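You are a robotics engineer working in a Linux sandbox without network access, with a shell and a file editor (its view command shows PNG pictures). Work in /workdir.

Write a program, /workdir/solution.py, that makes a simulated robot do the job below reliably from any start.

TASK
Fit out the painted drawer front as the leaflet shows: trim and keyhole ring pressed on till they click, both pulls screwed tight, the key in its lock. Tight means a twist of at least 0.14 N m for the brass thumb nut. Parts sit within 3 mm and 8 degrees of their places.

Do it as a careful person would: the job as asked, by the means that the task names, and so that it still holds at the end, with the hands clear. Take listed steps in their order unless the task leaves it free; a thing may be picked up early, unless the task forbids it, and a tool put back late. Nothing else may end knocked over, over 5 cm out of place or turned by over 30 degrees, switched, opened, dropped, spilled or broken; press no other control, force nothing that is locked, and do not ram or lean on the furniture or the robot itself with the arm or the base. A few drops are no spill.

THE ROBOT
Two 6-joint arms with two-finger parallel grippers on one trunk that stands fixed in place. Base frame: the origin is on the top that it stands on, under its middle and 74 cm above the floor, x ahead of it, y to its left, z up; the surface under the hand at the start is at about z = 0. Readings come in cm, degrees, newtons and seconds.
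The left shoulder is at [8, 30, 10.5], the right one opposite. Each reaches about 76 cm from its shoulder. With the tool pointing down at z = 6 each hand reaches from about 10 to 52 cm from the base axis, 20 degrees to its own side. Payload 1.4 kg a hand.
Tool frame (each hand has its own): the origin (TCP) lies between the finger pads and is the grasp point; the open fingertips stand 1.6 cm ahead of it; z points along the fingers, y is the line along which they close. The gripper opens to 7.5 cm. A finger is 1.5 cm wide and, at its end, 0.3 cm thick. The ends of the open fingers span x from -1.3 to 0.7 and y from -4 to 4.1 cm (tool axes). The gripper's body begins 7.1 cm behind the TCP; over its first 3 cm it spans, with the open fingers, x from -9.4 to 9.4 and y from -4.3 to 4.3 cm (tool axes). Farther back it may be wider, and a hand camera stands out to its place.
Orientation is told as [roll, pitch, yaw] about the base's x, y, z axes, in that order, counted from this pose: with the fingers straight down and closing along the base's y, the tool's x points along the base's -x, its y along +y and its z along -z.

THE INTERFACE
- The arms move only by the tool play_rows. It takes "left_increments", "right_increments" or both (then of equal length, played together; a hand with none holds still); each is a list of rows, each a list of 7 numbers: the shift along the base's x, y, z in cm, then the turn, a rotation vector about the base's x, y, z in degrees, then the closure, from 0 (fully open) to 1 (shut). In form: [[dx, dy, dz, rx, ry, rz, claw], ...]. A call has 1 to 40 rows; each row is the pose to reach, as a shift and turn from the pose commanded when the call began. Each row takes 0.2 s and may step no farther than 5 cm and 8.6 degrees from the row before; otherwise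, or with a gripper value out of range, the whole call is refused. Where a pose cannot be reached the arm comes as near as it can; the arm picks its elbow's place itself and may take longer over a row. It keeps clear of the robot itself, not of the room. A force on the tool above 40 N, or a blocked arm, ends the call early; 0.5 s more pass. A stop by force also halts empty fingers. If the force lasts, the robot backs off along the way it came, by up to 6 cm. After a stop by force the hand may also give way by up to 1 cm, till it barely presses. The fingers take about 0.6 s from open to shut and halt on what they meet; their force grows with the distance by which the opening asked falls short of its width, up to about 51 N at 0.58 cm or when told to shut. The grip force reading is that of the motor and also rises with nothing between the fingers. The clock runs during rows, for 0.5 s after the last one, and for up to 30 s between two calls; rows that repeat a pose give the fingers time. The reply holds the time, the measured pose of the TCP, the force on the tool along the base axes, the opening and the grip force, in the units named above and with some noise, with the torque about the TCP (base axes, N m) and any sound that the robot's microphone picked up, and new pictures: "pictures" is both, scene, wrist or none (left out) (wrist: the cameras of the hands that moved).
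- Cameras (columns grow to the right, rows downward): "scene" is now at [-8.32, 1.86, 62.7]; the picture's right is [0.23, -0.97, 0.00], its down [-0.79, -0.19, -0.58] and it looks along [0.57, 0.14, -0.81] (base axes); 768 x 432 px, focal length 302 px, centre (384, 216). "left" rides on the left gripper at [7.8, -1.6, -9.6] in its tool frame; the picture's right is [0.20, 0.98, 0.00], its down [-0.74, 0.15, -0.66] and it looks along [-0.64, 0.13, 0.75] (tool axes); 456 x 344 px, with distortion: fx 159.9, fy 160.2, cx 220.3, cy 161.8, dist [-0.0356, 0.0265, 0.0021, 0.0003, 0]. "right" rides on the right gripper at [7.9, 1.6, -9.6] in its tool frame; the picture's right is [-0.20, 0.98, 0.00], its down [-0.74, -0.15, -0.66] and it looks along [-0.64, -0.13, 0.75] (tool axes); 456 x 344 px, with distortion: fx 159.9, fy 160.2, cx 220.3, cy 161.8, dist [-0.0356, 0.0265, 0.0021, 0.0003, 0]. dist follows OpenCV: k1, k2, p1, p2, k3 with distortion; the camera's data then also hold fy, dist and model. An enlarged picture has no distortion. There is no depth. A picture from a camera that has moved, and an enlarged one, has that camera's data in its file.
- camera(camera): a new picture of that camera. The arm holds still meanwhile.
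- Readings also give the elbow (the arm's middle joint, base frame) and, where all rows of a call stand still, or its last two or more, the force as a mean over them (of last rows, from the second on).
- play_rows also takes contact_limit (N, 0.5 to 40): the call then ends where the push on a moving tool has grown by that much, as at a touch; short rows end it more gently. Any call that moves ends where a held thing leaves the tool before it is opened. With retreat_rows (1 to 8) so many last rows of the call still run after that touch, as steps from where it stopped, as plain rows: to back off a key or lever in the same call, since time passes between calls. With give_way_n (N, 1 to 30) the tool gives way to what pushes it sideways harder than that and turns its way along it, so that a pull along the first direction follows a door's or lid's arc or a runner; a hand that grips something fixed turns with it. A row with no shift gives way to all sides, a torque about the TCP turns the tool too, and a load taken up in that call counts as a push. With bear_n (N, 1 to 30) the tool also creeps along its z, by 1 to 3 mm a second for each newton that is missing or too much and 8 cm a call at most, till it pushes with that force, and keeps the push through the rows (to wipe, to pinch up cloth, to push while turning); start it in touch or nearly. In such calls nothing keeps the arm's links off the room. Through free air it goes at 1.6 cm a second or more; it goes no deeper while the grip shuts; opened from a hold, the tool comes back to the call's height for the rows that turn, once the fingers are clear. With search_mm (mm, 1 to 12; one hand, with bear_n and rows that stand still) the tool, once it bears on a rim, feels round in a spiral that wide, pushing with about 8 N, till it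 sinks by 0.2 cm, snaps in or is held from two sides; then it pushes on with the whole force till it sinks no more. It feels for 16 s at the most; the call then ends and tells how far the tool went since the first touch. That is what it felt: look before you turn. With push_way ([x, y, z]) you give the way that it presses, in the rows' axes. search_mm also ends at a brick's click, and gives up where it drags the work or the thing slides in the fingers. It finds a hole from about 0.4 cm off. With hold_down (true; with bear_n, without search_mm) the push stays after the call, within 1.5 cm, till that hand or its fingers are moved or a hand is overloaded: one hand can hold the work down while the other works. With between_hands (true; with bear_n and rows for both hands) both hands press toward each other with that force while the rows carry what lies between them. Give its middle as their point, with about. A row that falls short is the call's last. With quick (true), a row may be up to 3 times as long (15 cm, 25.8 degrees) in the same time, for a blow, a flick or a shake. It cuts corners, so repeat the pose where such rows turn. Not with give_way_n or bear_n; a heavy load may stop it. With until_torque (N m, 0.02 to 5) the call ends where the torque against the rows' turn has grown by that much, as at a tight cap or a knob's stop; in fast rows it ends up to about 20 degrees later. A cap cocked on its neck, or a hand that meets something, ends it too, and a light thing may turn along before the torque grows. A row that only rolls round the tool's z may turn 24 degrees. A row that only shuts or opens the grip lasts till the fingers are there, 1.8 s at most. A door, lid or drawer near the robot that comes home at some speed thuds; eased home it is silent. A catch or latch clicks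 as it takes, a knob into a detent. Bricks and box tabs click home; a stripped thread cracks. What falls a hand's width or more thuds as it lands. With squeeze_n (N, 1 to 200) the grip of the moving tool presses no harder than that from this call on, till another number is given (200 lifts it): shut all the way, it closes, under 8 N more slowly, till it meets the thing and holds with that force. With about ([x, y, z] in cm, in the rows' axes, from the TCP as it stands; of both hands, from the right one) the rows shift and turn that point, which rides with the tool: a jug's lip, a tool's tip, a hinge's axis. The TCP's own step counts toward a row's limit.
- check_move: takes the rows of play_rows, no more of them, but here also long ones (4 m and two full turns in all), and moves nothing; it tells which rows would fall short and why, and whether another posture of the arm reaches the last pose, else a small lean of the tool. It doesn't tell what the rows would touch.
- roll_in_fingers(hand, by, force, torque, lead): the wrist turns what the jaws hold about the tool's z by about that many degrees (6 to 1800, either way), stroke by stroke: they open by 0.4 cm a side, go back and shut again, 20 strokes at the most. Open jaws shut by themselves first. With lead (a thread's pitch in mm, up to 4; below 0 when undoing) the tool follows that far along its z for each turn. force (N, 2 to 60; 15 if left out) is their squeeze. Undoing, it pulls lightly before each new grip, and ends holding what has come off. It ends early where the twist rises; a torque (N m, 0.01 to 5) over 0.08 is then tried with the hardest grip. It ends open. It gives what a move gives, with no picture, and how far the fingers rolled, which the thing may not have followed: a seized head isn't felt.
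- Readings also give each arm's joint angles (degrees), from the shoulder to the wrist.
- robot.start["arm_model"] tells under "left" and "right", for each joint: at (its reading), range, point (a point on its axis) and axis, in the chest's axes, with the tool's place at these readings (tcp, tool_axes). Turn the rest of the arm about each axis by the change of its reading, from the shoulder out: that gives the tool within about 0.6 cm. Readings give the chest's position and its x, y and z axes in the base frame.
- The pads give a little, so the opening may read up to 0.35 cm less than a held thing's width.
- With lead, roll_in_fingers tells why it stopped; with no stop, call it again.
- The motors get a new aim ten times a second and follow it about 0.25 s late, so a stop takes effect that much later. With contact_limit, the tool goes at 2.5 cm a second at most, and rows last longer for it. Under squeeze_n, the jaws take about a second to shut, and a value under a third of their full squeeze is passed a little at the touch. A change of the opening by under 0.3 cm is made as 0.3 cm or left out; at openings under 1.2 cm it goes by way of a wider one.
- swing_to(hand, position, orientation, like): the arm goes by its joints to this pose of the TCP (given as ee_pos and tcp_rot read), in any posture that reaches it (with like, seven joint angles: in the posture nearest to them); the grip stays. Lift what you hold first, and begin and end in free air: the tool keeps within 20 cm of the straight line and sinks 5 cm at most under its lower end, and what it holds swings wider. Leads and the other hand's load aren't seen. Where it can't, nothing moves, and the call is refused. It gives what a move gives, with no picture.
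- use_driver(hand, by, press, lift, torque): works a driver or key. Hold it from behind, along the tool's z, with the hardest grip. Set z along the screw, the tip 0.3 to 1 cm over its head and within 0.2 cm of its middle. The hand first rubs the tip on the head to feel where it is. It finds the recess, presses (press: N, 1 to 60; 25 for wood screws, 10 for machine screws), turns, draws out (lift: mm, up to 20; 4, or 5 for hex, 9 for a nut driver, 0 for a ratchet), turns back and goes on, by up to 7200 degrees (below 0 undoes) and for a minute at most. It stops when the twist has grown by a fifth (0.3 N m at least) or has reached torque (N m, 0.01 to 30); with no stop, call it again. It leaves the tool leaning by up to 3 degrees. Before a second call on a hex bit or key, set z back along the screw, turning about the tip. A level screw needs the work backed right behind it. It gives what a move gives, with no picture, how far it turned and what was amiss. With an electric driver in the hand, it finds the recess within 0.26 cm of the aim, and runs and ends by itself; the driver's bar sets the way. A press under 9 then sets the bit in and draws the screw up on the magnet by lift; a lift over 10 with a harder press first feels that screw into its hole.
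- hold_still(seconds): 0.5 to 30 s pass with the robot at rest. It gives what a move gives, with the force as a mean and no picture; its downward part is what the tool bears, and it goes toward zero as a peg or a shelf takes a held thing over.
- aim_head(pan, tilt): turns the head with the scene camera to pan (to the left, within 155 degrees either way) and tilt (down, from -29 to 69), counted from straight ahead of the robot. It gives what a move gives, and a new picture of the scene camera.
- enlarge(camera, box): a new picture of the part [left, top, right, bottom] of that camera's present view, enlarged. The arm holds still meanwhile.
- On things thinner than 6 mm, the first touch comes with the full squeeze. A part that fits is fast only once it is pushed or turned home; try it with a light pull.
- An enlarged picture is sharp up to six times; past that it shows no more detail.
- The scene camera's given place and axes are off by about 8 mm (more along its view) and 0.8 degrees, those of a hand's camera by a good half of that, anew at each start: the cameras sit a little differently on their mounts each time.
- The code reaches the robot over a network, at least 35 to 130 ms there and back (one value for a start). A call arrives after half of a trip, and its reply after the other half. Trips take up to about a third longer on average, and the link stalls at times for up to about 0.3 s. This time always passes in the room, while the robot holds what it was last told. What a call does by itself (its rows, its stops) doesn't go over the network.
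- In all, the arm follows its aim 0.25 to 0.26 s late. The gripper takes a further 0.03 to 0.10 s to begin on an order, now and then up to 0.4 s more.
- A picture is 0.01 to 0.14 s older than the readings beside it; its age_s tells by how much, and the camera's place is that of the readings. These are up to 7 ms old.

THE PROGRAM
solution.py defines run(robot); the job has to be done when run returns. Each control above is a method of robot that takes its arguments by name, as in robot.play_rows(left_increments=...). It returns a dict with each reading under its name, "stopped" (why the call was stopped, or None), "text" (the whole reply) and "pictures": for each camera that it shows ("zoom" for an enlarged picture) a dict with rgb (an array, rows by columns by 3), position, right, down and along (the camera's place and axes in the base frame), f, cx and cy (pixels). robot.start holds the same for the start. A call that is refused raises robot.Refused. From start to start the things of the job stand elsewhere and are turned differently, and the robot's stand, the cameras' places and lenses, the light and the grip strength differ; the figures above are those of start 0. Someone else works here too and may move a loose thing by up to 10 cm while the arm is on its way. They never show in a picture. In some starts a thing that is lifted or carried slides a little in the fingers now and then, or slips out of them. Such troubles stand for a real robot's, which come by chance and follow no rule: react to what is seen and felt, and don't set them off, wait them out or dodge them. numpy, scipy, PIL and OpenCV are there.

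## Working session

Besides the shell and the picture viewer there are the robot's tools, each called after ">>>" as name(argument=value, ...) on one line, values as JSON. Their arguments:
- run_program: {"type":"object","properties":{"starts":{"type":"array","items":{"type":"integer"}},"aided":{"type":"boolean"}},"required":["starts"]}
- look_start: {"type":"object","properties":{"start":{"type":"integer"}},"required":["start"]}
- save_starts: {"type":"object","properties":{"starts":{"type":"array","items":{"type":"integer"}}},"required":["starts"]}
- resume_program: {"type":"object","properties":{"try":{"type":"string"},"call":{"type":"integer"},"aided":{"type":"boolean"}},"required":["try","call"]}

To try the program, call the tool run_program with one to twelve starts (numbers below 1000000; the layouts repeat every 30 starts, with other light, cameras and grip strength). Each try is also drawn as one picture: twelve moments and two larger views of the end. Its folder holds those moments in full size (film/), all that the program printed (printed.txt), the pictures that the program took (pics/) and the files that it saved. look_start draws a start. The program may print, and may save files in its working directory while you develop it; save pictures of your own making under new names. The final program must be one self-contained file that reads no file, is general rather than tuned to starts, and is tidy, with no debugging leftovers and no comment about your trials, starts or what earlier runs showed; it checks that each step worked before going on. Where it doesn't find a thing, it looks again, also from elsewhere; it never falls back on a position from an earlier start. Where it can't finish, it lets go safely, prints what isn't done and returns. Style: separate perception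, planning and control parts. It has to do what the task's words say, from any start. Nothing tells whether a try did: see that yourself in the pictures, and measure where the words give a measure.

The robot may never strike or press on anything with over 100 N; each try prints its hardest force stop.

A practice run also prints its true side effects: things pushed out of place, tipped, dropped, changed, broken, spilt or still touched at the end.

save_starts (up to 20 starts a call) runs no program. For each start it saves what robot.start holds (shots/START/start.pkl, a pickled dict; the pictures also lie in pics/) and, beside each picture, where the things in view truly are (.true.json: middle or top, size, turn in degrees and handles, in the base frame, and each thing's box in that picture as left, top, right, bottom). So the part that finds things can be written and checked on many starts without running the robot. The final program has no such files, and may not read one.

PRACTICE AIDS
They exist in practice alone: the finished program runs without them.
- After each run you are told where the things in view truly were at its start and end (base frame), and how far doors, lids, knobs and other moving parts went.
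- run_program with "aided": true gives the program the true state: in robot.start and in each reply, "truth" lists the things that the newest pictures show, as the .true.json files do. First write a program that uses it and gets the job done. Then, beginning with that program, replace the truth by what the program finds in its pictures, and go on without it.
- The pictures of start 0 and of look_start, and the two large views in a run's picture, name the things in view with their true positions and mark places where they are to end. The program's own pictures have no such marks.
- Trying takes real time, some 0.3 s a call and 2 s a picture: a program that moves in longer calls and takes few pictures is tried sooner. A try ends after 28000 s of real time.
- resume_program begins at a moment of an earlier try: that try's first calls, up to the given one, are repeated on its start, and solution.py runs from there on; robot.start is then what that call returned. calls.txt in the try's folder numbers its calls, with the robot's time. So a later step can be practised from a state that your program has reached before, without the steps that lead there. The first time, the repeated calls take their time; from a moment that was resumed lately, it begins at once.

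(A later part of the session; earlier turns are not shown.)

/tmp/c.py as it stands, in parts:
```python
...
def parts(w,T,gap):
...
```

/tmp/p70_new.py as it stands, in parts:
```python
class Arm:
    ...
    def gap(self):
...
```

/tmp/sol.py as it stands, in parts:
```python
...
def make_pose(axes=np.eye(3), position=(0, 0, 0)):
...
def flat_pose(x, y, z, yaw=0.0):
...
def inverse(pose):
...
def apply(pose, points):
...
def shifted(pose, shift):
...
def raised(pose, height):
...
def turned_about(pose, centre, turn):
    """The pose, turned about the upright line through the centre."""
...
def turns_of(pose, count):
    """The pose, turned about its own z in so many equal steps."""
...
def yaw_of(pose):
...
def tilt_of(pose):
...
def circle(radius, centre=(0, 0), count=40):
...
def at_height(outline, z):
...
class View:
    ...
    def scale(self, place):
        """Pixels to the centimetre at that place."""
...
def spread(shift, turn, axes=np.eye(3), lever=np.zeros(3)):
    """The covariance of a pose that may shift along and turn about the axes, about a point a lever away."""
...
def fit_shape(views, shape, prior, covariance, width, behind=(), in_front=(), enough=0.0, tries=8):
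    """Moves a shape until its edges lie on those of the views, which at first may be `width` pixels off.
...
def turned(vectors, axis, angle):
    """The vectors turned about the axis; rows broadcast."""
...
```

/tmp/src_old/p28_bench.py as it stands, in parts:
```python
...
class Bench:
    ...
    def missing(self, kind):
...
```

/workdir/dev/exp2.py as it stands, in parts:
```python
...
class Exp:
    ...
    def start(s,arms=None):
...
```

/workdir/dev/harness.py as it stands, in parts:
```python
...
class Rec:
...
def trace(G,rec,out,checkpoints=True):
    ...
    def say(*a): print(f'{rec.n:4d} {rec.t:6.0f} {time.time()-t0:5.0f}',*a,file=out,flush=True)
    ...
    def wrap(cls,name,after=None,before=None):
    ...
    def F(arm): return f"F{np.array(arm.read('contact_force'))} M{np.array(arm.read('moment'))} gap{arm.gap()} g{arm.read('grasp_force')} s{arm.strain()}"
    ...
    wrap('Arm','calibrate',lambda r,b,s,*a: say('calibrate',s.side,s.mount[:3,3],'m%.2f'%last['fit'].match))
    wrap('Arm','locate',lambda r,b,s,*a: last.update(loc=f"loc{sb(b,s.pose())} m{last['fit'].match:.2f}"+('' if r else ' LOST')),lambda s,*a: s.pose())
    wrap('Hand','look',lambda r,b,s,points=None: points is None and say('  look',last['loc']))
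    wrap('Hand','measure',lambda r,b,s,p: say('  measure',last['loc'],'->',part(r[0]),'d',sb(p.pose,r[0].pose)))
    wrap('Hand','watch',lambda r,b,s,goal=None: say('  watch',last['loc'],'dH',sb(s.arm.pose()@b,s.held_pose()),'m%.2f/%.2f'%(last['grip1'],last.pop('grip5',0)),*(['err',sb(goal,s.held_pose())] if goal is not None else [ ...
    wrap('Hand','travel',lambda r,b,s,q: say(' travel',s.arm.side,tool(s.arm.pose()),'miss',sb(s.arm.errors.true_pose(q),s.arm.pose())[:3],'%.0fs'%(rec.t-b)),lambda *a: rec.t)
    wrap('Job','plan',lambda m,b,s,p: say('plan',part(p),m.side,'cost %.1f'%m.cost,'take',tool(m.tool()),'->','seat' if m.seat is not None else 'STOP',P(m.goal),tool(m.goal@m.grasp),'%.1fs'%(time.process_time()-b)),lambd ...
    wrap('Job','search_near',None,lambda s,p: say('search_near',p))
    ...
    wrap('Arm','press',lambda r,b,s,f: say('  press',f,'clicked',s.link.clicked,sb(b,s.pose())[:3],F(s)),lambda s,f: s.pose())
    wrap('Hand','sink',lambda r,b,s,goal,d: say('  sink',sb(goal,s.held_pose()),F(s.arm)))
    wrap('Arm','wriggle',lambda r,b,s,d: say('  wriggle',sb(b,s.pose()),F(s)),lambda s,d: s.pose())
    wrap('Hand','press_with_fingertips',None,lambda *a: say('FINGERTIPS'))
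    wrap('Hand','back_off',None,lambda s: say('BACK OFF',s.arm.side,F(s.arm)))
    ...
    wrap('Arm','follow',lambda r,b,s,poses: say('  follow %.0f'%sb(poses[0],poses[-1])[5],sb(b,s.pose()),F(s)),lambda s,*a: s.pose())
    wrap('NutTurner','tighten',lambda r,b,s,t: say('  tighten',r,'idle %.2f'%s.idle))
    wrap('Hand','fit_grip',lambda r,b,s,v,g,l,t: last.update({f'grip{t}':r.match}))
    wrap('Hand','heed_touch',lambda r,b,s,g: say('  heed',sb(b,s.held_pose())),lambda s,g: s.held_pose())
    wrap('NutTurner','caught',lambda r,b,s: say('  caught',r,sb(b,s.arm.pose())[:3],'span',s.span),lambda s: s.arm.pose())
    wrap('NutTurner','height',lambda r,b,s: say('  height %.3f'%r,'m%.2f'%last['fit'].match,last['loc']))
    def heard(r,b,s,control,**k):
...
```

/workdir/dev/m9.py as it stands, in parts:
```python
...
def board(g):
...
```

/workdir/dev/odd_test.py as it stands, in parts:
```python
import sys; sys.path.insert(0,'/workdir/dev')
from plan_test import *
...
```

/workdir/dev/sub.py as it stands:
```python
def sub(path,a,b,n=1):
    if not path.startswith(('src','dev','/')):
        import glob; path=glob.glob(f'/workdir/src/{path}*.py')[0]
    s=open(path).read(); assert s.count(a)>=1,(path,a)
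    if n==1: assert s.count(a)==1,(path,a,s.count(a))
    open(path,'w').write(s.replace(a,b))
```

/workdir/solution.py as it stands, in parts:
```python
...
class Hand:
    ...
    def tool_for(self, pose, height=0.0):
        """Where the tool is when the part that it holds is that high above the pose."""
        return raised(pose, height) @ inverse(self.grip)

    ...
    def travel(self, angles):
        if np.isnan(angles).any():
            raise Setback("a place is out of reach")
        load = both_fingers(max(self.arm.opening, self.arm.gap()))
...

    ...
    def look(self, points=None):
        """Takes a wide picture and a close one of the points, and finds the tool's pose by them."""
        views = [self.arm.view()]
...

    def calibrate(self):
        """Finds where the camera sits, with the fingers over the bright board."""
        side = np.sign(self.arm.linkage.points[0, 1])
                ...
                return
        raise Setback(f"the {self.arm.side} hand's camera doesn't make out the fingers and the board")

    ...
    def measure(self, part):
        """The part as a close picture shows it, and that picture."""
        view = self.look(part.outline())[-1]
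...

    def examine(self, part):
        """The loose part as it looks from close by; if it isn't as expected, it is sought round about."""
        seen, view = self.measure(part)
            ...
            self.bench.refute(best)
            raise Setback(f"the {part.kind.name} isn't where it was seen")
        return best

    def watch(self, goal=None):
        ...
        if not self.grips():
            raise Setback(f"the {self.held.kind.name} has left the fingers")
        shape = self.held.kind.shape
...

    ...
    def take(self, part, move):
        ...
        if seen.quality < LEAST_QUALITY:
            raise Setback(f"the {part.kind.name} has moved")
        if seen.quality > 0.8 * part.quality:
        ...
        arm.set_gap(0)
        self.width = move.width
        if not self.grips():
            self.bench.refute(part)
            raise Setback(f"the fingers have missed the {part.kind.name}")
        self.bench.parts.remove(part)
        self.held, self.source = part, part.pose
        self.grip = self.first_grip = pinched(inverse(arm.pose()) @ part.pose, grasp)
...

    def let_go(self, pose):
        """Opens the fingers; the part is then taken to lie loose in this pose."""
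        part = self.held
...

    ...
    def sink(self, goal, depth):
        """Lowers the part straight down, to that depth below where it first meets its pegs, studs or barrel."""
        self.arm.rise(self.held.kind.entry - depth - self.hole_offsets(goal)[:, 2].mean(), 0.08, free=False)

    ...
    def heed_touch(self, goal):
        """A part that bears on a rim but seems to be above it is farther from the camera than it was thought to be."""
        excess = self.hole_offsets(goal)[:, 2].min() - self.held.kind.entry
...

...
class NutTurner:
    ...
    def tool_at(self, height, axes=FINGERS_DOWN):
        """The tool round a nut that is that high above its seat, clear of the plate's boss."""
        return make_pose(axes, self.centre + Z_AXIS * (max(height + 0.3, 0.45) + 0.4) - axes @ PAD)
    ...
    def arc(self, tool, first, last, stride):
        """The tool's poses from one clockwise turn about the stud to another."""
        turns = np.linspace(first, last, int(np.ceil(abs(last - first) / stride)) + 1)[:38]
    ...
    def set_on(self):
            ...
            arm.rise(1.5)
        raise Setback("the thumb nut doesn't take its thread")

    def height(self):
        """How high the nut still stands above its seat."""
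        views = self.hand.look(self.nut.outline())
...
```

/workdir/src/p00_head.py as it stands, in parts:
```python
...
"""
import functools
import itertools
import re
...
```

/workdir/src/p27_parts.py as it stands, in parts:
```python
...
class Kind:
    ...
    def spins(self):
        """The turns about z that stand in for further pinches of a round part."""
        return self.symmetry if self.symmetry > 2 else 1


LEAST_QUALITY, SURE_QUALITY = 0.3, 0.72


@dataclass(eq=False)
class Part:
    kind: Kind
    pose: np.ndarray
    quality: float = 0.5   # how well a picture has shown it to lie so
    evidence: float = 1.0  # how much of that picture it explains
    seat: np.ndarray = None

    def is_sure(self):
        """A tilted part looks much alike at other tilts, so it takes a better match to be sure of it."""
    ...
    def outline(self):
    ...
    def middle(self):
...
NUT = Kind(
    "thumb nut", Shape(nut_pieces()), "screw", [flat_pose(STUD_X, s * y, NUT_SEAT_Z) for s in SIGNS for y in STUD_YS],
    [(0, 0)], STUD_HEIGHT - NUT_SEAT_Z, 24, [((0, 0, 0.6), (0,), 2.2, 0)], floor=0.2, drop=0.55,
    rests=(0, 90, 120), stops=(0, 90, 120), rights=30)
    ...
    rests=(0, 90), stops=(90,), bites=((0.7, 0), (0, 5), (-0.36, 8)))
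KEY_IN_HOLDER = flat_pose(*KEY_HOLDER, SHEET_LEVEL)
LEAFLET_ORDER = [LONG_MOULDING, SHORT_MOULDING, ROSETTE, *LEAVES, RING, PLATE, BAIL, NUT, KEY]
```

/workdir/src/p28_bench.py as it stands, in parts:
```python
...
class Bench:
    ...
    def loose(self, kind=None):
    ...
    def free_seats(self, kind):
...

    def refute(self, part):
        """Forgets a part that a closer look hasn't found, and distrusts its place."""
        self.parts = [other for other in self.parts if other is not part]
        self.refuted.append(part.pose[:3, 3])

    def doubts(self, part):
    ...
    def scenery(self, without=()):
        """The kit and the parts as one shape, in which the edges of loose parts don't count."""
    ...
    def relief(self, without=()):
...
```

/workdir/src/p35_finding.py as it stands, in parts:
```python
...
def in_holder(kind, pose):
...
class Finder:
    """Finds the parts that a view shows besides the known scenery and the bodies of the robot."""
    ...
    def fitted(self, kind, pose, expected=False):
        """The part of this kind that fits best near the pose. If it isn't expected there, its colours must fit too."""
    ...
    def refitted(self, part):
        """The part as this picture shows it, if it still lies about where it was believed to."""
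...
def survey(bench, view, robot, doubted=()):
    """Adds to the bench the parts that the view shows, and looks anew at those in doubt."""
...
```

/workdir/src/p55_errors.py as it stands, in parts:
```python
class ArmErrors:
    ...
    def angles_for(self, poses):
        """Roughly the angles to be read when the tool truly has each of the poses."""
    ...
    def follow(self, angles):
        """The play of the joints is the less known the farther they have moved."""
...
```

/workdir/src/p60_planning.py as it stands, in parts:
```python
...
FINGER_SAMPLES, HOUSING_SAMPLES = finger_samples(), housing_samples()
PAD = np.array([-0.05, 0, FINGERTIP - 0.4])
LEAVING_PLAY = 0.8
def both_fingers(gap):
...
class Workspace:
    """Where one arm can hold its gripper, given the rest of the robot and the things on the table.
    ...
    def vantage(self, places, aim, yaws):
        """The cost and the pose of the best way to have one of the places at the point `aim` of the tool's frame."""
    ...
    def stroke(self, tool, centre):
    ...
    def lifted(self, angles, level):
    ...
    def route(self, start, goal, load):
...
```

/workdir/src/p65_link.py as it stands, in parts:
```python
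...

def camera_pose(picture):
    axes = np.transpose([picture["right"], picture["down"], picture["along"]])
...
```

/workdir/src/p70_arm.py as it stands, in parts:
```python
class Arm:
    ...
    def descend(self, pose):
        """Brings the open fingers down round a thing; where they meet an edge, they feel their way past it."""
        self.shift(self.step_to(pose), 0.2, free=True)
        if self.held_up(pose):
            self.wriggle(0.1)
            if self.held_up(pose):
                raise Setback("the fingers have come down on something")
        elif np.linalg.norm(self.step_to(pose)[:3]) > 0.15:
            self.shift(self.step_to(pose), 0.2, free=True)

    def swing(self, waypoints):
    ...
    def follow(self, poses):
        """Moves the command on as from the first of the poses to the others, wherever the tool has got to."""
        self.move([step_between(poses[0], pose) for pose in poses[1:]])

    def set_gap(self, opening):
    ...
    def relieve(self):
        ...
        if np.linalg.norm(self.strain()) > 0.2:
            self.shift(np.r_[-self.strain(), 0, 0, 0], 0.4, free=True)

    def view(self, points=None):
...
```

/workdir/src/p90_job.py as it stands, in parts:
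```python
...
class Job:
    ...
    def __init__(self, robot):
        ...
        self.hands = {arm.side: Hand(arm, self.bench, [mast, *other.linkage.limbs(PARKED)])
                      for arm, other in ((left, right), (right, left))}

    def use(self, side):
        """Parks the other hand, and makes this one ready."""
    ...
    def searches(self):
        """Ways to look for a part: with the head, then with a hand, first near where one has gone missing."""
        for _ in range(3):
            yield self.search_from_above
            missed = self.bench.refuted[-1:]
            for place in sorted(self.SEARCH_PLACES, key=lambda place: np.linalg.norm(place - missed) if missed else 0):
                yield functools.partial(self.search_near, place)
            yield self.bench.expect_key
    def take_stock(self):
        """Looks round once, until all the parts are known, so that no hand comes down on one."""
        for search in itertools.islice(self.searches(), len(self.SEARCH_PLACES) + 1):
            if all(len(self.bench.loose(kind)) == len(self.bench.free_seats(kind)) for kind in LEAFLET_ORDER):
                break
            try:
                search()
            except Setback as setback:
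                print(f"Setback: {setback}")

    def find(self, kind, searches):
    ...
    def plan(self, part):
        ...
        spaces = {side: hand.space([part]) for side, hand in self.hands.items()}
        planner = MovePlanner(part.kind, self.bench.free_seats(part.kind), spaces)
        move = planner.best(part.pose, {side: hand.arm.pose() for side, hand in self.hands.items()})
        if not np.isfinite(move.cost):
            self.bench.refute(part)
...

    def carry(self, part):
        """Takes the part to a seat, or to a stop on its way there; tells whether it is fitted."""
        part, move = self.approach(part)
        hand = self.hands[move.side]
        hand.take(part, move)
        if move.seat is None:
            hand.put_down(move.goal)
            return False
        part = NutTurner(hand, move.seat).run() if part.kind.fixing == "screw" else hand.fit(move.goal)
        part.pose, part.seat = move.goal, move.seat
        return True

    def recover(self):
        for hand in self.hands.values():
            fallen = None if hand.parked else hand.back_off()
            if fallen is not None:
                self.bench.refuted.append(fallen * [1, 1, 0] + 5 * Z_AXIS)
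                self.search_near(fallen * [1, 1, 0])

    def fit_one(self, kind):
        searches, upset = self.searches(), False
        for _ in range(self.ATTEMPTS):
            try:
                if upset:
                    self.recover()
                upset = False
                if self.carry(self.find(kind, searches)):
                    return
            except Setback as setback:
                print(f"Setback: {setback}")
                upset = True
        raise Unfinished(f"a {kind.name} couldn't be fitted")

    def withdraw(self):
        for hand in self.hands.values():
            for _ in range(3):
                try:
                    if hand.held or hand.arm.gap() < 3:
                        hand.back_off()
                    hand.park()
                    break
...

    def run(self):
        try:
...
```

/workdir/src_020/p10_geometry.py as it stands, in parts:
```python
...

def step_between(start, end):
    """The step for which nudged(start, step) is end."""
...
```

```bash
cd /workdir && cp src/p80_hand.py /tmp/p80_old.py && cat > src/p80_hand.py <<'EOF'


# ======================================================================================
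# Control: taking, placing and fastening parts, watched by the hand's camera
# ======================================================================================

class Hand:
    """One arm as it looks at parts, takes them and leaves them."""

    def __init__(self, arm, bench, others):
        self.arm, self.bench, self.others = arm, bench, others
        self.parked = self.calibrated = False
        self.blind_looks = 0      # how many looks in a row haven't made out the kit
        self.held = None          # the part in the fingers
        self.grip = None          # its pose in the tool's frame
        self.first_grip = None    # the same, when it was taken or had last slid
        self.width = None
        self.refuge = None        # where it can be put down again
        self.committed = False    # whether it may be fast on the board, so that it must not be lifted

    def space(self, without=()):
        return Workspace(self.arm.errors, self.others, self.bench.relief(without), self.bench.clutter)

    def held_pose(self):
        return self.arm.pose() @ self.grip

    def tool_for(self, pose, height=0.0):
        """Where the tool is when the part that it holds is that high above the pose."""
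        return raised(pose, height) @ inverse(self.grip)

    # ---- moving about

    def travel(self, angles):
        if np.isnan(angles).any():
            raise Setback("a place is out of reach")
        load = both_fingers(max(self.arm.opening, self.arm.gap()))
        if self.held:
            load = np.vstack([load, apply(self.grip, self.held.kind.shape.skin)])
        self.parked = False
        self.arm.swing(self.space().route(self.arm.angles(), angles, load))

    def hover(self, tool, height=0.0):
        self.travel(self.space().lifted(self.arm.errors.angles_for(tool), tool[2, 3] + height))

    def park(self):
        if not self.parked:
            self.travel(PARKED)
            self.parked = True

    # ---- looking

    def look(self, points=None):
        """Takes a wide picture and a close one of the points, and finds the tool's pose by them."""
        views = [self.arm.view()]
        if points is not None:
            distances = np.linalg.norm((points - self.arm.pose()[:3, 3])[:, :2], axis=1)
            views.append(self.arm.view(points[distances < max(7, distances.min() + 3)]))
        carried = [(self.held.kind.shape, self.held_pose())] if self.held else []
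        located = self.arm.locate(views, self.bench.scenery(), [*carried, self.arm.gripper()])
        self.blind_looks = 0 if located else self.blind_looks + 1
        return views

    def calibrate(self):
        """Finds where the camera sits, with the fingers over the bright board."""
        side = np.sign(self.arm.linkage.points[0, 1])
        for x, y in ((3, 14), (3, 6), (0, 18)):
            self.arm.opening = OPEN_GAP
            self.hover(self.space().vantage(np.array([(x, side * y, 0)]), (0, 0, 9), (0, 20, -20))[1])
            self.calibrated = self.arm.calibrate(self.bench.scenery()) or self.calibrated
            self.look()
            if self.calibrated and not self.blind_looks:
                return
        raise Setback(f"the {self.arm.side} hand's camera doesn't make out the fingers and the board")

    def search(self, doubted=()):
        survey(self.bench, self.arm.detailed_view(), [self.arm.gripper()], doubted)

    def measure(self, part):
        """The part as a close picture shows it, and that picture."""
        view = self.look(part.outline())[-1]
        finder = Finder(view, self.bench.scenery([part]), self.bench.relief([part]), [self.arm.gripper()])
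        seen = finder.refitted(part)
        seen.pose = nearest_turn(seen.pose, part.kind.symmetry, part.pose)
        return seen, view

    def examine(self, part):
        """The loose part as it looks from close by; if it isn't as expected, it is sought round about."""
        seen, view = self.measure(part)
        too_long = part.kind.shape.radius > 10
        if seen.is_sure() or seen.quality > 0.55 and (too_long or self.bench.seats_under(seen)):
            part.pose, part.quality = seen.pose, seen.quality
            return part
        known, found = list(self.bench.parts), []
        if not too_long:
            survey(self.bench, view, [self.arm.gripper()], [part])
            found = [other for other in self.bench.loose(part.kind) if other not in known]
            if all(other.quality < 0.5 for other in found):
                self.search(found)
                found = [other for other in self.bench.loose(part.kind) if other not in known]
        best = max(found, key=lambda other: other.quality, default=part)
        if not found or best.quality < 0.5 - 0.07 * self.bench.doubts(best):
            self.bench.refute(best)
            raise Setback(f"the {part.kind.name} isn't where it was seen")
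        return best

    def watch(self, goal=None):
        """Measures anew where the tool is and how the part sits in it; tells whether the pictures show that clearly."""
        if not self.grips():
            raise Setback(f"the {self.held.kind.name} has left the fingers")
        shape = self.held.kind.shape
        views = self.look(np.vstack([apply(pose, shape.skin) for pose in (self.held_pose(), goal) if pose is not None]))
        best = steady = self.fit_grip(views, self.first_grip, 0.3, 1)
        for looseness, tries, needless in ((1, 5, 0.8), (2.5, 10, 0.45)):
            slid = self.fit_grip(views, self.grip, looseness, tries) if best.match < needless else best
            best = slid if slid.match > max(best.match + 0.12, 0.5) else best
        if best.match > 0.45:
            self.grip = inverse(self.arm.pose()) @ best.pose
            self.first_grip = self.first_grip if best is steady else self.grip
        return best.match > 0.45

    def fit_grip(self, views, grip, looseness, tries):
        tool = self.arm.pose()
        slides = spread(np.array([0.3, 0.1, 0.3]), np.array([1.5, 5, 1.5]), tool[:3, :3], tool[:3, :3] @ (PAD - grip[:3, 3]))
        width = (0.15 + 0.35 * looseness) * views[-1].scale(apply(tool, PAD))
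        return fit_shape(views, self.held.kind.shape, tool @ grip, looseness ** 2 * slides, width,
                         [(self.bench.scenery(), np.eye(4))], [self.arm.gripper()], enough=0.75, tries=tries)

    # ---- taking and leaving

    def grips(self):
        return max(0.6 * self.width, self.width - 0.42) < self.arm.gap() < self.width + 0.25

    def take(self, part, move):
        arm = self.arm
        part.pose, arm.opening = move.source, move.width + part.kind.play
        arm.glide(raised(move.tool(), 1.8))
        seen, _ = self.measure(part)
        if seen.quality < (SURE_QUALITY if self.blind_looks else LEAST_QUALITY):
            raise Setback(f"the {part.kind.name} has moved")
        if seen.quality > 0.8 * part.quality:
            part.pose = move.source = seen.pose
        if np.linalg.norm(arm.step_to(move.tool())[:2]) > 0.3:
            arm.glide(raised(move.tool(), 1.8))
        self.bench.refute(part, doubt=False)
        arm.descend(move.tool())
        arm.set_gap(0)
        self.width = move.width
        if not self.grips():
            self.bench.refute(part)
            raise Setback(f"the fingers have missed the {part.kind.name}")
        self.held, self.committed, arm.link.clicked = part, False, False
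        self.refuge = shifted(part.pose, BESIDE_HOLDER * in_holder(part.kind, part.pose))
        self.grip = self.first_grip = pinched(inverse(arm.pose()) @ part.pose, move.grasp)
        arm.rise(3.5)
        self.watch()

    def let_go(self, pose):
        """Opens the fingers; the part is then taken to lie loose in this pose."""
        self.arm.relieve()
        self.arm.set_gap(self.width + LEAVING_PLAY)
        self.held.pose, self.held.quality = pose, 1.0
        self.bench.parts.append(self.held)
        self.held = None

    def put_down(self, goal):
        self.hover(self.tool_for(goal), 3)
        self.watch(goal)
        self.arm.glide(self.tool_for(goal, 0.5), 0.3, 0.2)
        self.arm.shift(self.arm.step_to(self.tool_for(goal)), 0.1)
        self.let_go(toppled(self.held.kind, goal))
        self.arm.rise(3.5)

    def back_off(self):
        """Frees the hand after a setback. What it holds goes back where it came from, unless it may be fast on the board."""
        self.arm.relieve()
        refuge, self.refuge = self.refuge, None
        gripping = self.held and self.arm.gap() > 0.4 * self.width
        if gripping and refuge is not None and not self.committed:
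            self.arm.rise(2.5)
            self.width = self.arm.gap()
            self.put_down(refuge)
            return
        if self.held and (gripping or self.committed):
            self.let_go(self.held_pose())
        else:
            self.held = None
            self.arm.set_gap(min(self.arm.gap() + 1, OPEN_GAP))
        self.arm.rise(np.clip(9 - self.arm.pose()[2, 3], 0, 4))


class Fitter:
    """Puts a part on its pegs, studs or barrel, presses it home if it needs that, and checks that it sits there."""
    FIRST_PRESS = {"click": 31, "insert": 22, "lay": 0}
    LATER_PRESS = 34
    AIMS = np.vstack([np.zeros((2, 3)), at_height(circle(0.15, count=5), 0)[[0, 2, 4, 1, 3]]])

    def __init__(self, hand, part, move):
        self.hand, self.arm, self.part, self.kind = hand, hand.arm, part, part.kind
        self.move, self.goal = move, move.goal

    def offsets(self):
        return self.kind.hole_offsets(self.hand.held_pose(), self.goal)

    def align(self, aim=np.zeros(3)):
        """Holds the part's holes just above their pegs, studs or barrel, or that far aside."""
        for tolerance in (0.07, 0.07, 0.08, 0.09, 0.1, 0.12, 0.14, 0.2):
            self.arm.alight(self.hand.tool_for(shifted(self.goal, aim), self.kind.entry + 0.35))
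            clear = self.hand.watch(self.goal) or tolerance > 0.1
            if clear and not self.hand.blind_looks and np.linalg.norm((self.offsets() - aim)[:, :2], axis=1).max() < tolerance:
                return
        raise Setback(f"the {self.kind.name} can't be lined up with its place")

    def sink(self, depth):
        """Lowers the part straight down, to that depth below where it first meets its pegs, studs or barrel."""
        self.hand.committed = True
        self.arm.rise(self.kind.entry - depth - self.offsets()[:, 2].mean(), 0.08, free=False)

    def engaged(self):
        if not self.arm.link.clicked:
            self.hand.watch(self.goal)
        return self.arm.link.clicked or self.offsets()[:, 2].max() < self.kind.entry - min(0.6, self.kind.entry / 2)

    def heed_touch(self):
        """A part that bears on a rim but seems to be above it is farther from the camera than it was thought to be."""
        hand, excess = self.hand, self.offsets()[:, 2].min() - self.kind.entry
        if excess > 0.05:
            ray = hand.held_pose()[:3, 3] - (self.arm.pose() @ self.arm.mount)[:3, 3]
            hand.grip = hand.first_grip = inverse(self.arm.pose()) @ shifted(hand.held_pose(), -excess * ray / ray[2])

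    def engage(self):
        """Brings the part's holes onto their pegs, studs or barrel; a key would tip in the fingers if it were rubbed."""
        for aim in self.AIMS:
            self.align(aim)
            self.sink(0.6)
            self.arm.wriggle(0.6)
            if self.engaged():
                return
            if self.kind.fixing != "insert":
                self.arm.feel_for_hole()
                if self.engaged():
                    return
            self.heed_touch()
            self.arm.relieve()
            self.hand.committed = False
        raise Setback(f"the {self.kind.name} doesn't go on")

    def put_on(self):
        hand, arm, kind = self.hand, self.arm, self.kind
        hand.hover(hand.tool_for(self.goal), kind.entry + 2)
        hand.watch(self.goal)
        self.engage()
        if kind.fixing != "click":
            arm.rise(min(0, kind.drop - self.offsets()[:, 2].mean() - arm.strain()[2]), 0.1, free=False)
        arm.press(self.FIRST_PRESS[kind.fixing])
        hand.let_go(self.goal)
        arm.rise(3.5)

    def take_over(self):
        """Goes on with a part that has been left on its pegs, studs or barrel."""
        self.part.pose = self.move.source
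        self.goal = nearest_turn(self.goal, self.kind.symmetry, self.part.pose)

    def press_again(self):
        """Presses on the part's top with the fingertips or, where that is narrow, takes hold of it to press."""
        arm, width, tool = self.arm, self.move.width, self.part.pose @ self.move.grasp
        if self.kind.fixing == "click":
            arm.opening = 0.58 * width
            arm.glide(raised(tool, self.part.outline()[:, 2].max() + 0.5 - apply(tool, FINGER_SAMPLES)[:, 2].min()), 0.3, 0.12)
        else:
            arm.glide(raised(tool, 1.8))
            arm.descend(tool)
            arm.set_gap(0)
        arm.press(self.LATER_PRESS)
        arm.relieve()
        if self.kind.fixing != "click":
            arm.set_gap(width + LEAVING_PLAY)
        arm.rise(3)

    def finish(self):
        for presses_left in (2, 1, 0):
            seen, _ = self.hand.measure(self.part)
            if self.arm.link.clicked:
                return
            if seen.quality > LEAST_QUALITY:
                self.part.pose = seen.pose
            if seen.quality < LEAST_QUALITY or not self.kind.is_on(seen.pose, self.goal):
                break
            if self.kind.hole_offsets(seen.pose, self.goal)[:, 2].mean() < 0.25 and (self.kind.fixing != "click" or not presses_left):
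                return
            if presses_left:
                self.press_again()
        raise Setback(f"the {self.kind.name} doesn't sit in its place")


class NutTurner(Fitter):
    """Screws a nut onto a stud, stroke by stroke, and tightens it."""
    RETURN_GAP, SQUEEZE = 3.4, 0.3
    FIRM, TIGHT = 0.08, 0.19

    def __init__(self, hand, part, move):
        super().__init__(hand, part, move)
        self.centre = self.goal[:3, 3]
        self.start, self.span = hand.space().stroke(self.tool_at(NUT.entry), self.centre)
        self.idle = 0.05    # what the joints' friction reads as while the nut runs freely

    def tool_at(self, height, axes=FINGERS_DOWN):
        """The tool round a nut that is that high above its seat, clear of the plate's boss."""
        return make_pose(axes, self.centre + Z_AXIS * (max(height + 0.3, 0.45) + 0.4) - axes @ PAD)

    def tool_round_nut(self):
        return self.tool_at(self.part.pose[2, 3] - self.centre[2], self.start[:3, :3])

    def arc(self, tool, first, last, stride):
        """The tool's poses from one clockwise turn about the stud to another."""
        turns = np.linspace(first, last, int(np.ceil(abs(last - first) / stride)) + 1)[:38]
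        return [turned_about(tool, self.centre, -turn) for turn in turns]

    def go_back(self):
        """Opens the fingers and brings them to the start of the stroke."""
        turn = (yaw_of(self.start) - yaw_of(self.arm.pose()) + 40) % 360 - 40
        self.arm.set_gap(self.RETURN_GAP)
        self.arm.roll(self.arc(self.tool_round_nut(), turn, 0, 24), self.RETURN_GAP, quick=True, free=True)

    def put_on(self):
        """Turns the nut on the stud's end under a light push. One that has taken its thread can't stray aside."""
        hand, arm = self.hand, self.arm
        for _ in range(3):
            tool, span = hand.space().stroke(hand.tool_for(self.goal, NUT.entry), self.centre)
            self.goal = raised(tool @ hand.grip, -NUT.entry)
            hand.hover(tool, 2)
            hand.watch(self.goal)
            self.align()
            self.sink(0.55)
            arm.follow(self.arc(arm.pose(), 0, span, 8))
            self.idle = np.clip(arm.twist(), 0.02, 0.13)
            if not hand.watch(self.goal) or hand.blind_looks or np.linalg.norm(self.offsets()[0, :2]) < 0.35:
                hand.let_go(raised(self.move.seat, NUT.drop))
                self.go_back()
                return
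            arm.relieve()
            hand.committed = False
            arm.rise(1.5)
        raise Setback("the thumb nut doesn't take its thread")

    def take_over(self):
        self.arm.opening = self.RETURN_GAP
        self.hand.hover(self.tool_round_nut(), 3)
        self.height()
        self.arm.glide(raised(self.tool_round_nut(), 1.8))
        self.arm.descend(self.tool_round_nut())

    def height(self):
        """How high the nut still stands above its seat."""
        views = self.hand.look(self.part.outline())
        fit = fit_shape(views, NUT.shape, self.part.pose, spread(np.array([0.03, 0.03, 0.2]), 0.3), 14,
                        [(self.hand.bench.scenery([self.part]), np.eye(4))], [self.arm.gripper()], enough=0.6, tries=4)
        if fit.match < 0.35 or self.hand.blind_looks > 1:
            raise Setback("the thumb nut isn't seen on its stud")
        height = fit.pose[2, 3] - self.centre[2]
        self.part.pose = raised(self.move.seat, height)
        return height

    def run_down(self):
        """Makes quick strokes with a light grip until the nut is nearly down or sinks no more."""
        heights = [self.height()]
        while np.mean(heights[-2:]) > 0.14 and (len(heights) < 4 or heights[-4] - heights[-1] > 0.05):
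            self.arm.roll(self.arc(self.tool_round_nut(), 0, self.span, 18), self.move.width - self.SQUEEZE, quick=True)
            self.go_back()
            heights.append(self.height())

    def tighten(self):
        """Makes a stroke with the full grip and a light push, a little at a time; tells whether the nut has become tight."""
        tool = self.tool_round_nut()
        self.arm.roll([tool], self.RETURN_GAP, free=True)
        self.arm.set_gap(0)
        self.arm.rise(-0.3, free=False)
        turn, twists = 0, [0]
        while turn < self.span and sum(twist > self.FIRM for twist in twists) < 10:
            stride = min(8 if twists[-1] > self.FIRM else 16, self.span - turn)
            self.arm.follow(self.arc(tool, turn, turn + stride, 8))
            turn += stride
            twists.append(self.arm.twist() - self.idle)
            if min(twists[-2:]) > self.TIGHT or twists[-1] > self.TIGHT + 0.08:
                return True
        return False

    def finish(self):
        self.run_down()
        strokes_when_down = 0
        for _ in range(24):
            if self.tighten():
                break
            self.go_back()
            strokes_when_down += self.height() < 0.06
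            if strokes_when_down * self.span > 900:
                print("A thumb nut slips in the fingers before it is felt to be tight.")
                break
        self.arm.relieve()
        self.arm.set_gap(self.RETURN_GAP)
        self.arm.rise(3.5)
        if self.height() > 0.15:
            raise Setback("the thumb nut has stuck on its way down")
EOF
cat > /tmp/ed.py <<'EOF'
import sys; sys.path.insert(0,'/workdir/dev')
from sub import sub
sub('p10','''def step_between(start, end):''','''def nearest_turn(pose, count, other):
    """Of so many equal turns of the pose about its own z, the one that is most like the other pose."""
    return max(turns_of(pose, count), key=lambda turned: turned[:3, 0] @ other[:3, 0])


def step_between(start, end):''')
sub('p27','''        return self.symmetry if self.symmetry > 2 else 1
''','''        return self.symmetry if self.symmetry > 2 else 1

    def hole_offsets(self, pose, seat):
        """How far the holes of a part in this pose are from their places on the seat."""
        holes = at_height(self.holes, 0)
        return apply(pose, holes) - apply(nearest_turn(seat, self.symmetry, pose), holes)

    def is_on(self, pose, seat):
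        """Whether a part in this pose has gone onto the pegs, studs or barrel of the seat."""
        offsets = self.hole_offsets(pose, seat)
        highest = {"lay": 0.35, "screw": self.entry + 0.2}.get(self.fixing, self.entry - 0.2)
        return tilt_of(pose) < 10 and np.linalg.norm(offsets[:, :2], axis=1).max() < 0.35 and offsets[:, 2].max() < highest
''')
sub('p27','''KEY_IN_HOLDER = flat_pose(*KEY_HOLDER, SHEET_LEVEL)
''','''KEY_IN_HOLDER, BESIDE_HOLDER = flat_pose(*KEY_HOLDER, SHEET_LEVEL), np.array([-3.8, 10.5, 0.1])
''')
sub('p28','''    def refute(self, part):
        """Forgets a part that a closer look hasn't found, and distrusts its place."""
        self.parts = [other for other in self.parts if other is not part]
        self.refuted.append(part.pose[:3, 3])
''','''    def seats_under(self, part):
        return [seat for seat in self.free_seats(part.kind) if part.kind.is_on(part.pose, seat)]

    def knows_all(self, quality=0.0):
        """Whether as many loose parts have been seen, and that well, as the board has free seats for."""
        return sum(part.quality > quality for part in self.loose()) == sum(len(self.free_seats(kind)) for kind in LEAFLET_ORDER)

    def forget(self, part):
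        self.parts = [other for other in self.parts if other is not part]

    def refute(self, part):
        """Forgets a part that hasn't been where or as it was seen, and distrusts its place."""
        self.forget(part)
        self.refuted.append(part.pose[:3, 3])
''')
sub('p80','''        self.bench.refute(part, doubt=False)
        arm.descend(move.tool())
        arm.set_gap(0)
        self.width = move.width
        if not self.grips():
            self.bench.refute(part)
            raise Setback(f"the fingers have missed the {part.kind.name}")
''','''        self.width = move.width
        if not arm.close_round(move.tool()) or not self.grips():
            self.bench.refute(part)
            raise Setback(f"the fingers have missed the {part.kind.name}")
        self.bench.forget(part)
''')
sub('p80','''            arm.glide(raised(tool, 1.8))
            arm.descend(tool)
            arm.set_gap(0)
        arm.press''','''            arm.glide(raised(tool, 1.8))
            if not arm.close_round(tool):
                raise Setback(f"the fingers have come down on the {self.kind.name}")
        arm.press''')
sub('p80','''        self.arm.descend(self.tool_round_nut())
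''','''        if not self.arm.descend(self.tool_round_nut()):
            raise Setback("the fingers have come down on the thumb nut")
''')
sub('p70','''        """Brings the open fingers down round a thing; where they meet an edge, they feel their way past it."""
        self.shift(self.step_to(pose), 0.2, free=True)
        if self.held_up(pose):
            self.wriggle(0.1)
            if self.held_up(pose):
                raise Setback("the fingers have come down on something")
        elif np.linalg.norm(self.step_to(pose)[:3]) > 0.15:
            self.shift(self.step_to(pose), 0.2, free=True)
''','''        """Brings the open fingers down round a thing, feeling their way past an edge; tells whether they get there."""
        self.shift(self.step_to(pose), 0.2, free=True)
        if self.held_up(pose):
            self.wriggle(0.1)
        elif np.linalg.norm(self.step_to(pose)[:3]) > 0.15:
            self.shift(self.step_to(pose), 0.2, free=True)
        return not self.held_up(pose)

    def close_round(self, pose):
        """Brings the open fingers down round a thing and, if they get there, shuts them; tells whether they did."""
        arrived = self.descend(pose)
        if arrived:
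            self.set_gap(0)
        return arrived
''')
sub('p70','''        self.move([step_between(poses[0], pose) for pose in poses[1:]])
''','''        first, *others = map(self.errors.reading_for, poses)
        self.move([step_between(first, reading) for reading in others])
''')
sub('p70','''            self.shift(np.r_[-self.strain(), 0, 0, 0], 0.4, free=True)
''','''            self.play(self.line(np.r_[-self.strain(), 0, 0, 0], 0.4), free=True)
''')
# job
sub('p90','''                      for arm, other in ((left, right), (right, left))}
''','''                      for arm, other in ((left, right), (right, left))}
        self.trouble = np.zeros(3)    # where the last setback happened
''')
sub('p90','''        """Ways to look for a part: with the head, then with a hand, first near where one has gone missing."""
        for _ in range(3):
            yield self.search_from_above
            missed = self.bench.refuted[-1:]
            for place in sorted(self.SEARCH_PLACES, key=lambda place: np.linalg.norm(place - missed) if missed else 0):
''','''        """Ways to look for a part: with the head, then with a hand, first near where one has gone missing."""
        for _ in range(3):
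            yield self.search_from_above
            for place in sorted(self.SEARCH_PLACES, key=lambda place: np.linalg.norm(place - self.trouble)):
''')
sub('p90','''        """Looks round once, until all the parts are known, so that no hand comes down on one."""
        for search in itertools.islice(self.searches(), len(self.SEARCH_PLACES) + 1):
            if all(len(self.bench.loose(kind)) == len(self.bench.free_seats(kind)) for kind in LEAFLET_ORDER):
                break
            try:
                search()
            except Setback as setback:
                print(f"Setback: {setback}")
''','''        """Looks round once, until all the parts are well seen, so that no hand comes down on one."""
        with setback_noted():
            self.search_from_above()
        for place in [part.middle() for part in self.bench.loose() if part.quality < 0.6] + self.SEARCH_PLACES:
            if not self.bench.knows_all(0.6):
                with setback_noted():
                    self.search_near(place)
''')
sub('p90','''        planner = MovePlanner(part.kind, self.bench.free_seats(part.kind), spaces)
        move = planner.best(part.pose, {side: hand.arm.pose() for side, hand in self.hands.items()})
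''','''        planner = MovePlanner(part.kind, self.bench.seats_under(part) or self.bench.free_seats(part.kind), spaces)
        others = [other.pose for other in self.bench.loose(part.kind) if other is not part]
        move = planner.best(part.pose, others, {side: hand.arm.pose() for side, hand in self.hands.items()})
''')
s=open('/workdir/src/p90_job.py').read()
a=s.index('    def carry(self, part):'); b=s.index('    def run(self):')
s=s[:a]+'''    def carry(self, part):
        """Takes the part to a seat, or to a stop on its way there; tells whether it is fitted."""
        part, move = self.approach(part)
        hand = self.hands[move.side]
        if move.seat is None:
            hand.take(part, move)
            hand.put_down(move.goal)
            return False
        fitter = (NutTurner if part.kind.fixing == "screw" else Fitter)(hand, part, move)
        if self.bench.seats_under(part):
            fitter.take_over()
        else:
            hand.take(part, move)
            fitter.put_on()
        fitter.finish()
        part.pose, part.seat, hand.arm.link.clicked = fitter.goal, move.seat, False
        return True

    def recover(self):
        """Frees the hands after a setback, and looks there for any part that has gone missing."""
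        for hand in self.hands.values():
            if hand.blind_looks > 6:
                raise Unfinished("the drawer front isn't seen where it was")
            if not hand.parked:
                self.trouble = hand.arm.pose()[:3, 3] * [1, 1, 0]
                hand.back_off()
        if not self.bench.knows_all():
            self.search_near(self.trouble)

    def fit_one(self, kind):
        searches, upset = self.searches(), False
        for _ in range(self.ATTEMPTS):
            with setback_noted():
                was_upset, upset = upset, True
                if was_upset:
                    self.recover()
                if self.carry(self.find(kind, searches)):
                    return
                upset = False
        raise Unfinished(f"a {kind.name} couldn't be fitted")

    def withdraw(self):
        for hand in [*self.hands.values()] * 3:
            with setback_noted():
                if not hand.parked and (hand.held or hand.arm.pose()[2, 3] < 5):
                    hand.back_off()
                hand.park()

'''+s[b:]
open('/workdir/src/p90_job.py','w').write(s)
sub('p65','''def camera_pose(picture):''','''@contextlib.contextmanager
def setback_noted():
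    try:
        yield
    except Setback as setback:
        print(f"Setback: {setback}")


def camera_pose(picture):''')
sub('p00','import functools\n','import contextlib\nimport functools\n')
EOF
python3 /tmp/ed.py && cat dev/plan_test.py dev/odd_test.py | head -70; grep -n "def circle" -A4 src/p20*.py
```

```text
import sys; sys.path.insert(0,'/workdir/dev')
from hd import *
NAMES={'long moulding':LONG_MOULDING,'short moulding':SHORT_MOULDING,'corner rosette':ROSETTE,'left carved leaf':LEAVES[0],'right carved leaf':LEAVES[1],'brass back plate':PLATE,'brass bail pull':BAIL,'brass thumb nut':NUT,'drawer key':KEY}
def nominal():
    P=[Part(LONG_MOULDING,flat_pose(x,0,-2)) for x in (14.6,19.4)]
    for s in (1,-1):
        P+=[Part(SHORT_MOULDING,flat_pose(10.8,s*29,-2,90)),Part(ROSETTE,flat_pose(19.3,s*25,-2)),Part(ROSETTE,flat_pose(20.1,s*31.5,-2)),Part(LEAVES[s<0],flat_pose(8.15,s*38.5,-2)),
            Part(PLATE,flat_pose(-7.2,s*34.5,-1.2)),Part(BAIL,flat_pose(1.05,s*33.5,-1.55)),Part(NUT,flat_pose(15.3,s*33.5,-2)),Part(NUT,flat_pose(15.3,s*39,-2))]
    return P+[Part(RING,flat_pose(20.2,38.45,-2)),Part(KEY,KEY_IN_HOLDER)]
def lay(kind,x,y,z,yaw,tilt):
    ax=rotation(yaw*Z_AXIS)@rotation(tilt*Y_AXIS); return make_pose(ax,(x,y,z-(kind.shape.points@ax[2]).min()))
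def spaces_for(kx,ky,bench,without):
    st=pickle.load(open('/workdir/shots/0/start.pkl','rb')); base=make_pose(position=(-kx,-ky,-3.4)); chest=make_pose(position=st['chest position'])
    E={s:ArmErrors(Linkage(st['arm_model'][s],base@chest),PARKED) for s in ('left','right')}
    pole=(apply(base,(0,0,0)),apply(base,(-3,0,60)),3.)
    return {s:Workspace(E[s],[pole]+E[o].linkage.limbs(PARKED),bench.relief(without),bench.clutter) for s,o in (('left','right'),('right','left'))}
def lean(T): return np.degrees(np.arccos(-T[2,2].clip(-1,1)))
def whole(kx,ky,edit=None,only=None):
    b=Bench(); b.parts=nominal()
    if edit: edit(b)
    out=[]
    for kind in LEAFLET_ORDER:
        for part in b.loose(kind):
            if only and kind not in only: part.seat=part.pose=b.free_seats(kind)[0]; continue
            line=f'{kind.name[:6]}'
            for n in range(5):
                t=time.time(); sp=spaces_for(kx,ky,b,[part]); pl=MovePlanner(kind,b.free_seats(kind),sp); m=pl.best(part.pose,{s:x.linkage.pose(PARKED) for s,x in sp.items()})
                line+=f' {m.side[0]}{m.cost:.0f}({lean(m.tool()):.0f}>{lean(m.goal@m.grasp):.0f})'
                if not np.isfinite(m.cost): line+=' FAIL'; break
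                if m.seat is not None: break
                line+=f'@{m.goal[:3,3].round(0).astype(int).tolist()}t{tilt_of(m.goal):.0f} {time.time()-t:.1f}s'
                part.pose=m.goal if tilt_of(m.goal)>80 or kind.spins==1 else flat_pose(*m.goal[:2,3],apply(m.goal,kind.shape.points)[:,2].min()-.1)
            part.seat=part.pose=m.seat if m.seat is not None else b.free_seats(kind)[0]; out.append(line)
    print(kx,ky,' | '.join(out))
if __name__=='__main__':
    for kx,ky in ((29.2,2),(29.2,22),(29.2,-18),(24.2,12),(29.2,12)): whole(kx,ky)
import sys; sys.path.insert(0,'/workdir/dev')
from plan_test import *
def scan(kx,ky,kind,places,tilts,yaws=range(0,360,30)):
    b=Bench(); b.parts=[]; b.leaflet=moved(leaflet_pieces(),flat_pose(24.7,0,TABLE_LEVEL))
    for p in nominal():
        if LEAFLET_ORDER.index(p.kind)<LEAFLET_ORDER.index(kind): p.seat=p.pose=b.free_seats(p.kind)[0]
        if p.kind is not kind: b.parts.append(p)
    sp=spaces_for(kx,ky,b,[]); t=time.time(); pl=MovePlanner(kind,b.free_seats(kind),sp); H={s:x.linkage.pose(PARKED) for s,x in sp.items()}
    for x,y in places:
        for tilt in tilts:
            z=float(b.relief().height(np.array([x,y,0.]))); out=[]
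            for yaw in (yaws if tilt%180 else [0]):
                P=lay(kind,x,y,z,yaw,tilt); P=shifted(P,np.r_[(np.array([x,y,0])-Part(kind,P).middle())[:2],0])
                m=pl.best(P,H); out.append(f"{m.cost:.0f}"+('' if not np.isfinite(m.cost) else ('s' if m.seat is not None else f"t{tilt_of(m.goal):.0f}")+f"l{lean(m.tool()):.0f}"))
            print(kx,ky,kind.name[:5],(x,y),tilt,' '.join(out))
if __name__=='__main__':
    for kx,ky in ((29.2,22),(29.2,12)): scan(kx,ky,NUT,[(0,45),(15,45),(22,45),(27.6,43.5),(24.7,27)],(0,90,120))
16:def circle(radius, centre=(0, 0), count=40):
17-    angle = np.linspace(0, 2 * np.pi, count, endpoint=False)
18-    return np.c_[np.cos(angle), np.sin(angle)] * radius + centre
19-
20-
```

```bash
cd /workdir && cat > /tmp/ed.py <<'EOF'
import sys; sys.path.insert(0,'/workdir/dev')
from sub import sub
sub('p80','''            if self.arm.link.clicked:
                return
            if seen.quality > LEAST_QUALITY:
                self.part.pose = seen.pose
            if seen.quality < LEAST_QUALITY or not self.kind.is_on(seen.pose, self.goal):
                break
            if self.kind.hole_offsets(seen.pose, self.goal)[:, 2].mean() < 0.25 and (self.kind.fixing != "click" or not presses_left):
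                return
''','''            on_seat = seen.quality > LEAST_QUALITY and self.kind.is_on(seen.pose, self.goal)
            if self.arm.link.clicked and (on_seat or not seen.is_sure()):
                return
            if seen.quality > LEAST_QUALITY:
                self.part.pose = seen.pose
            if not on_seat:
                break
            down = self.kind.hole_offsets(seen.pose, self.goal)[:, 2].mean() < 0.25
            if down and (self.kind.fixing != "click" or not presses_left):
                return
''')
sub('dev/plan_test.py',"pl.best(part.pose,{","pl.best(part.pose,[p.pose for p in b.loose(kind) if p is not part],{")
sub('dev/odd_test.py',"pl.best(P,H)","pl.best(P,[],H)")
h='dev/harness.py'
sub(h,"""wrap('Hand','sink',lambda r,b,s,goal,d: say('  sink',sb(goal,s.held_pose()),F(s.arm)))""","""wrap('Fitter','sink',lambda r,b,s,d: say('  sink',sb(s.goal,s.hand.held_pose()),F(s.arm)))
    wrap('Arm','descend',lambda r,b,s,T: say('  descend',r,'miss',sb(T,s.pose())[:3],F(s)))
    wrap('Fitter','take_over',None,lambda s: say('TAKE OVER')); wrap('NutTurner','take_over',None,lambda s: say('TAKE OVER'))""")
sub(h,"""wrap('Hand','press_with_fingertips',None,lambda *a: say('FINGERTIPS'))""","""wrap('Fitter','press_again',None,lambda *a: say('PRESS AGAIN'))""")
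sub(h,"""wrap('NutTurner','tighten',lambda r,b,s,t: say('  tighten',r,'idle %.2f'%s.idle))""","""wrap('NutTurner','tighten',lambda r,b,s: say('  tighten',r,'idle %.2f'%s.idle,'span',s.span))""")
sub(h,"""wrap('Hand','heed_touch',lambda r,b,s,g: say('  heed',sb(b,s.held_pose())),lambda s,g: s.held_pose())""","""wrap('Fitter','heed_touch',lambda r,b,s: say('  heed',sb(b,s.hand.held_pose())),lambda s: s.hand.held_pose())""")
sub(h,"""    wrap('NutTurner','caught',lambda r,b,s: say('  caught',r,sb(b,s.arm.pose())[:3],'span',s.span),lambda s: s.arm.pose())
""","")
sub(h,"""'m%.2f/%.2f'%(last['grip1'],last.pop('grip5',0))""","""'m%.2f/%.2f/%.2f'%(last['grip1'],last.pop('grip5',0),last.pop('grip10',0))""")
sub(h,"""'cost %.1f'%m.cost,""","""'cost %.1f'%m.cost+(' aside %.2f'%m.aside if m.aside else ''),""")
sub(h,"""    wrap('Arm','locate',lambda r,b,s,*a: last.update(loc=f"loc{sb(b,s.pose())} m{last['fit'].match:.2f}"+('' if r else ' LOST')),lambda s,*a: s.pose())""",
"""    wrap('Arm','sighting',lambda r,b,*a: last.setdefault('ms',[]).append('%.2f'%r.match))
    wrap('ArmErrors','loosen',None,lambda s: say('  LOOSEN'))
    wrap('Arm','locate',lambda r,b,s,*a: last.update(loc=f"loc{sb(b,s.pose())} m"+'/'.join(last.pop('ms'))+('' if r else ' LOST')),lambda s,*a: s.pose())""")
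EOF
python3 /tmp/ed.py && python3 dev/build.py && time python3 dev/plan_test.py
```

```text
29.2 2 long m l3(8>8) | long m l5(15>15) | short  l2(0>0) | short  r2(0>0) | rosett l2(0>0) | rosett l3(23>23) | rosett r2(0>0) | rosett r3(23>23) | left l l2(0>0) | right  r2(0>0) | keyhol l2(0>0) | back p l3(0>0) | back p r3(0>0) | bail l4(8>8) | bail r4(8>8) | thumb  l2(0>0) | thumb  l2(0>0) | thumb  r2(0>0) | thumb  r2(0>0) | key r2(8>8)
29.2 22 long m l2(0>0) | long m l3(0>0) | short  l2(0>0) | short  r2(0>0) | rosett l2(8>8) | rosett l3(8>8) | rosett r4(15>15) | rosett r5(23>23) | left l l2(8>8) | right  l7(30>30) | keyhol l4(23>23) | back p l2(0>0) | back p r4(8>8) | bail l2(0>0) | bail r4(8>8) | thumb  l2(0>0) | thumb  l3(0>0) | thumb  r2(0>0) | thumb  r9(0>0)@[-16, -27, -3]t0 2.2s l3(0>0) | key r10(38>38)
29.2 -18 long m r3(0>0) | long m r3(0>0) | short  l2(0>0) | short  r2(0>0) | rosett l3(0>0) | rosett l4(23>23) | rosett r2(8>8) | rosett r2(8>8) | left l l9(0>0)@[-17, 13, -3]t0 0.5s r2(0>0) | right  r1(0>0) | keyhol l4(23>23) | back p l4(8>8) | back p r2(0>0) | bail l4(8>8) | bail r2(0>0) | thumb  l2(0>0) | thumb  l9(0>0)@[-16, 23, -3]t0 2.1s r3(0>0) | thumb  r2(0>0) | thumb  r2(0>0) | key r4(15>15)
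24.2 12 long m l3(0>0) | long m l3(0>0) | short  l2(0>0) | short  r2(0>0) | rosett l2(0>0) | rosett l2(8>8) | rosett r2(0>0) | rosett r4(23>23) | left l l1(0>0) | right  r2(0>0) | keyhol l2(0>0) | back p l3(0>0) | back p r4(8>8) | bail l3(0>0) | bail r4(8>8) | thumb  l1(0>0) | thumb  l1(0>0) | thumb  r2(0>0) | thumb  r2(0>0) | key r3(15>15)
29.2 12 long m l3(0>0) | long m l3(8>8) | short  l2(0>0) | short  r2(0>0) | rosett l2(0>0) | rosett l2(0>0) | rosett r2(8>8) | rosett r4(23>23) | left l l1(0>0) | right  r2(0>0) | keyhol l2(8>8) | back p l3(0>0) | back p r3(0>0) | bail l3(0>0) | bail r4(8>8) | thumb  l2(0>0) | thumb  l2(0>0) | thumb  r2(0>0) | thumb  r2(0>0) | key r4(15>15)
real	0m13.897s
user	0m13.354s
sys	0m0.216s
```

```bash
cd /workdir && python3 dev/build.py "only={0:'SSgK',12:'SSgK',4:'gK',5:'SSgK',1:'PPBBNN',16:'RRPPBBN',11:'RRRR',17:'LLSS'},wall=1500"
```

```text
(no output)
```

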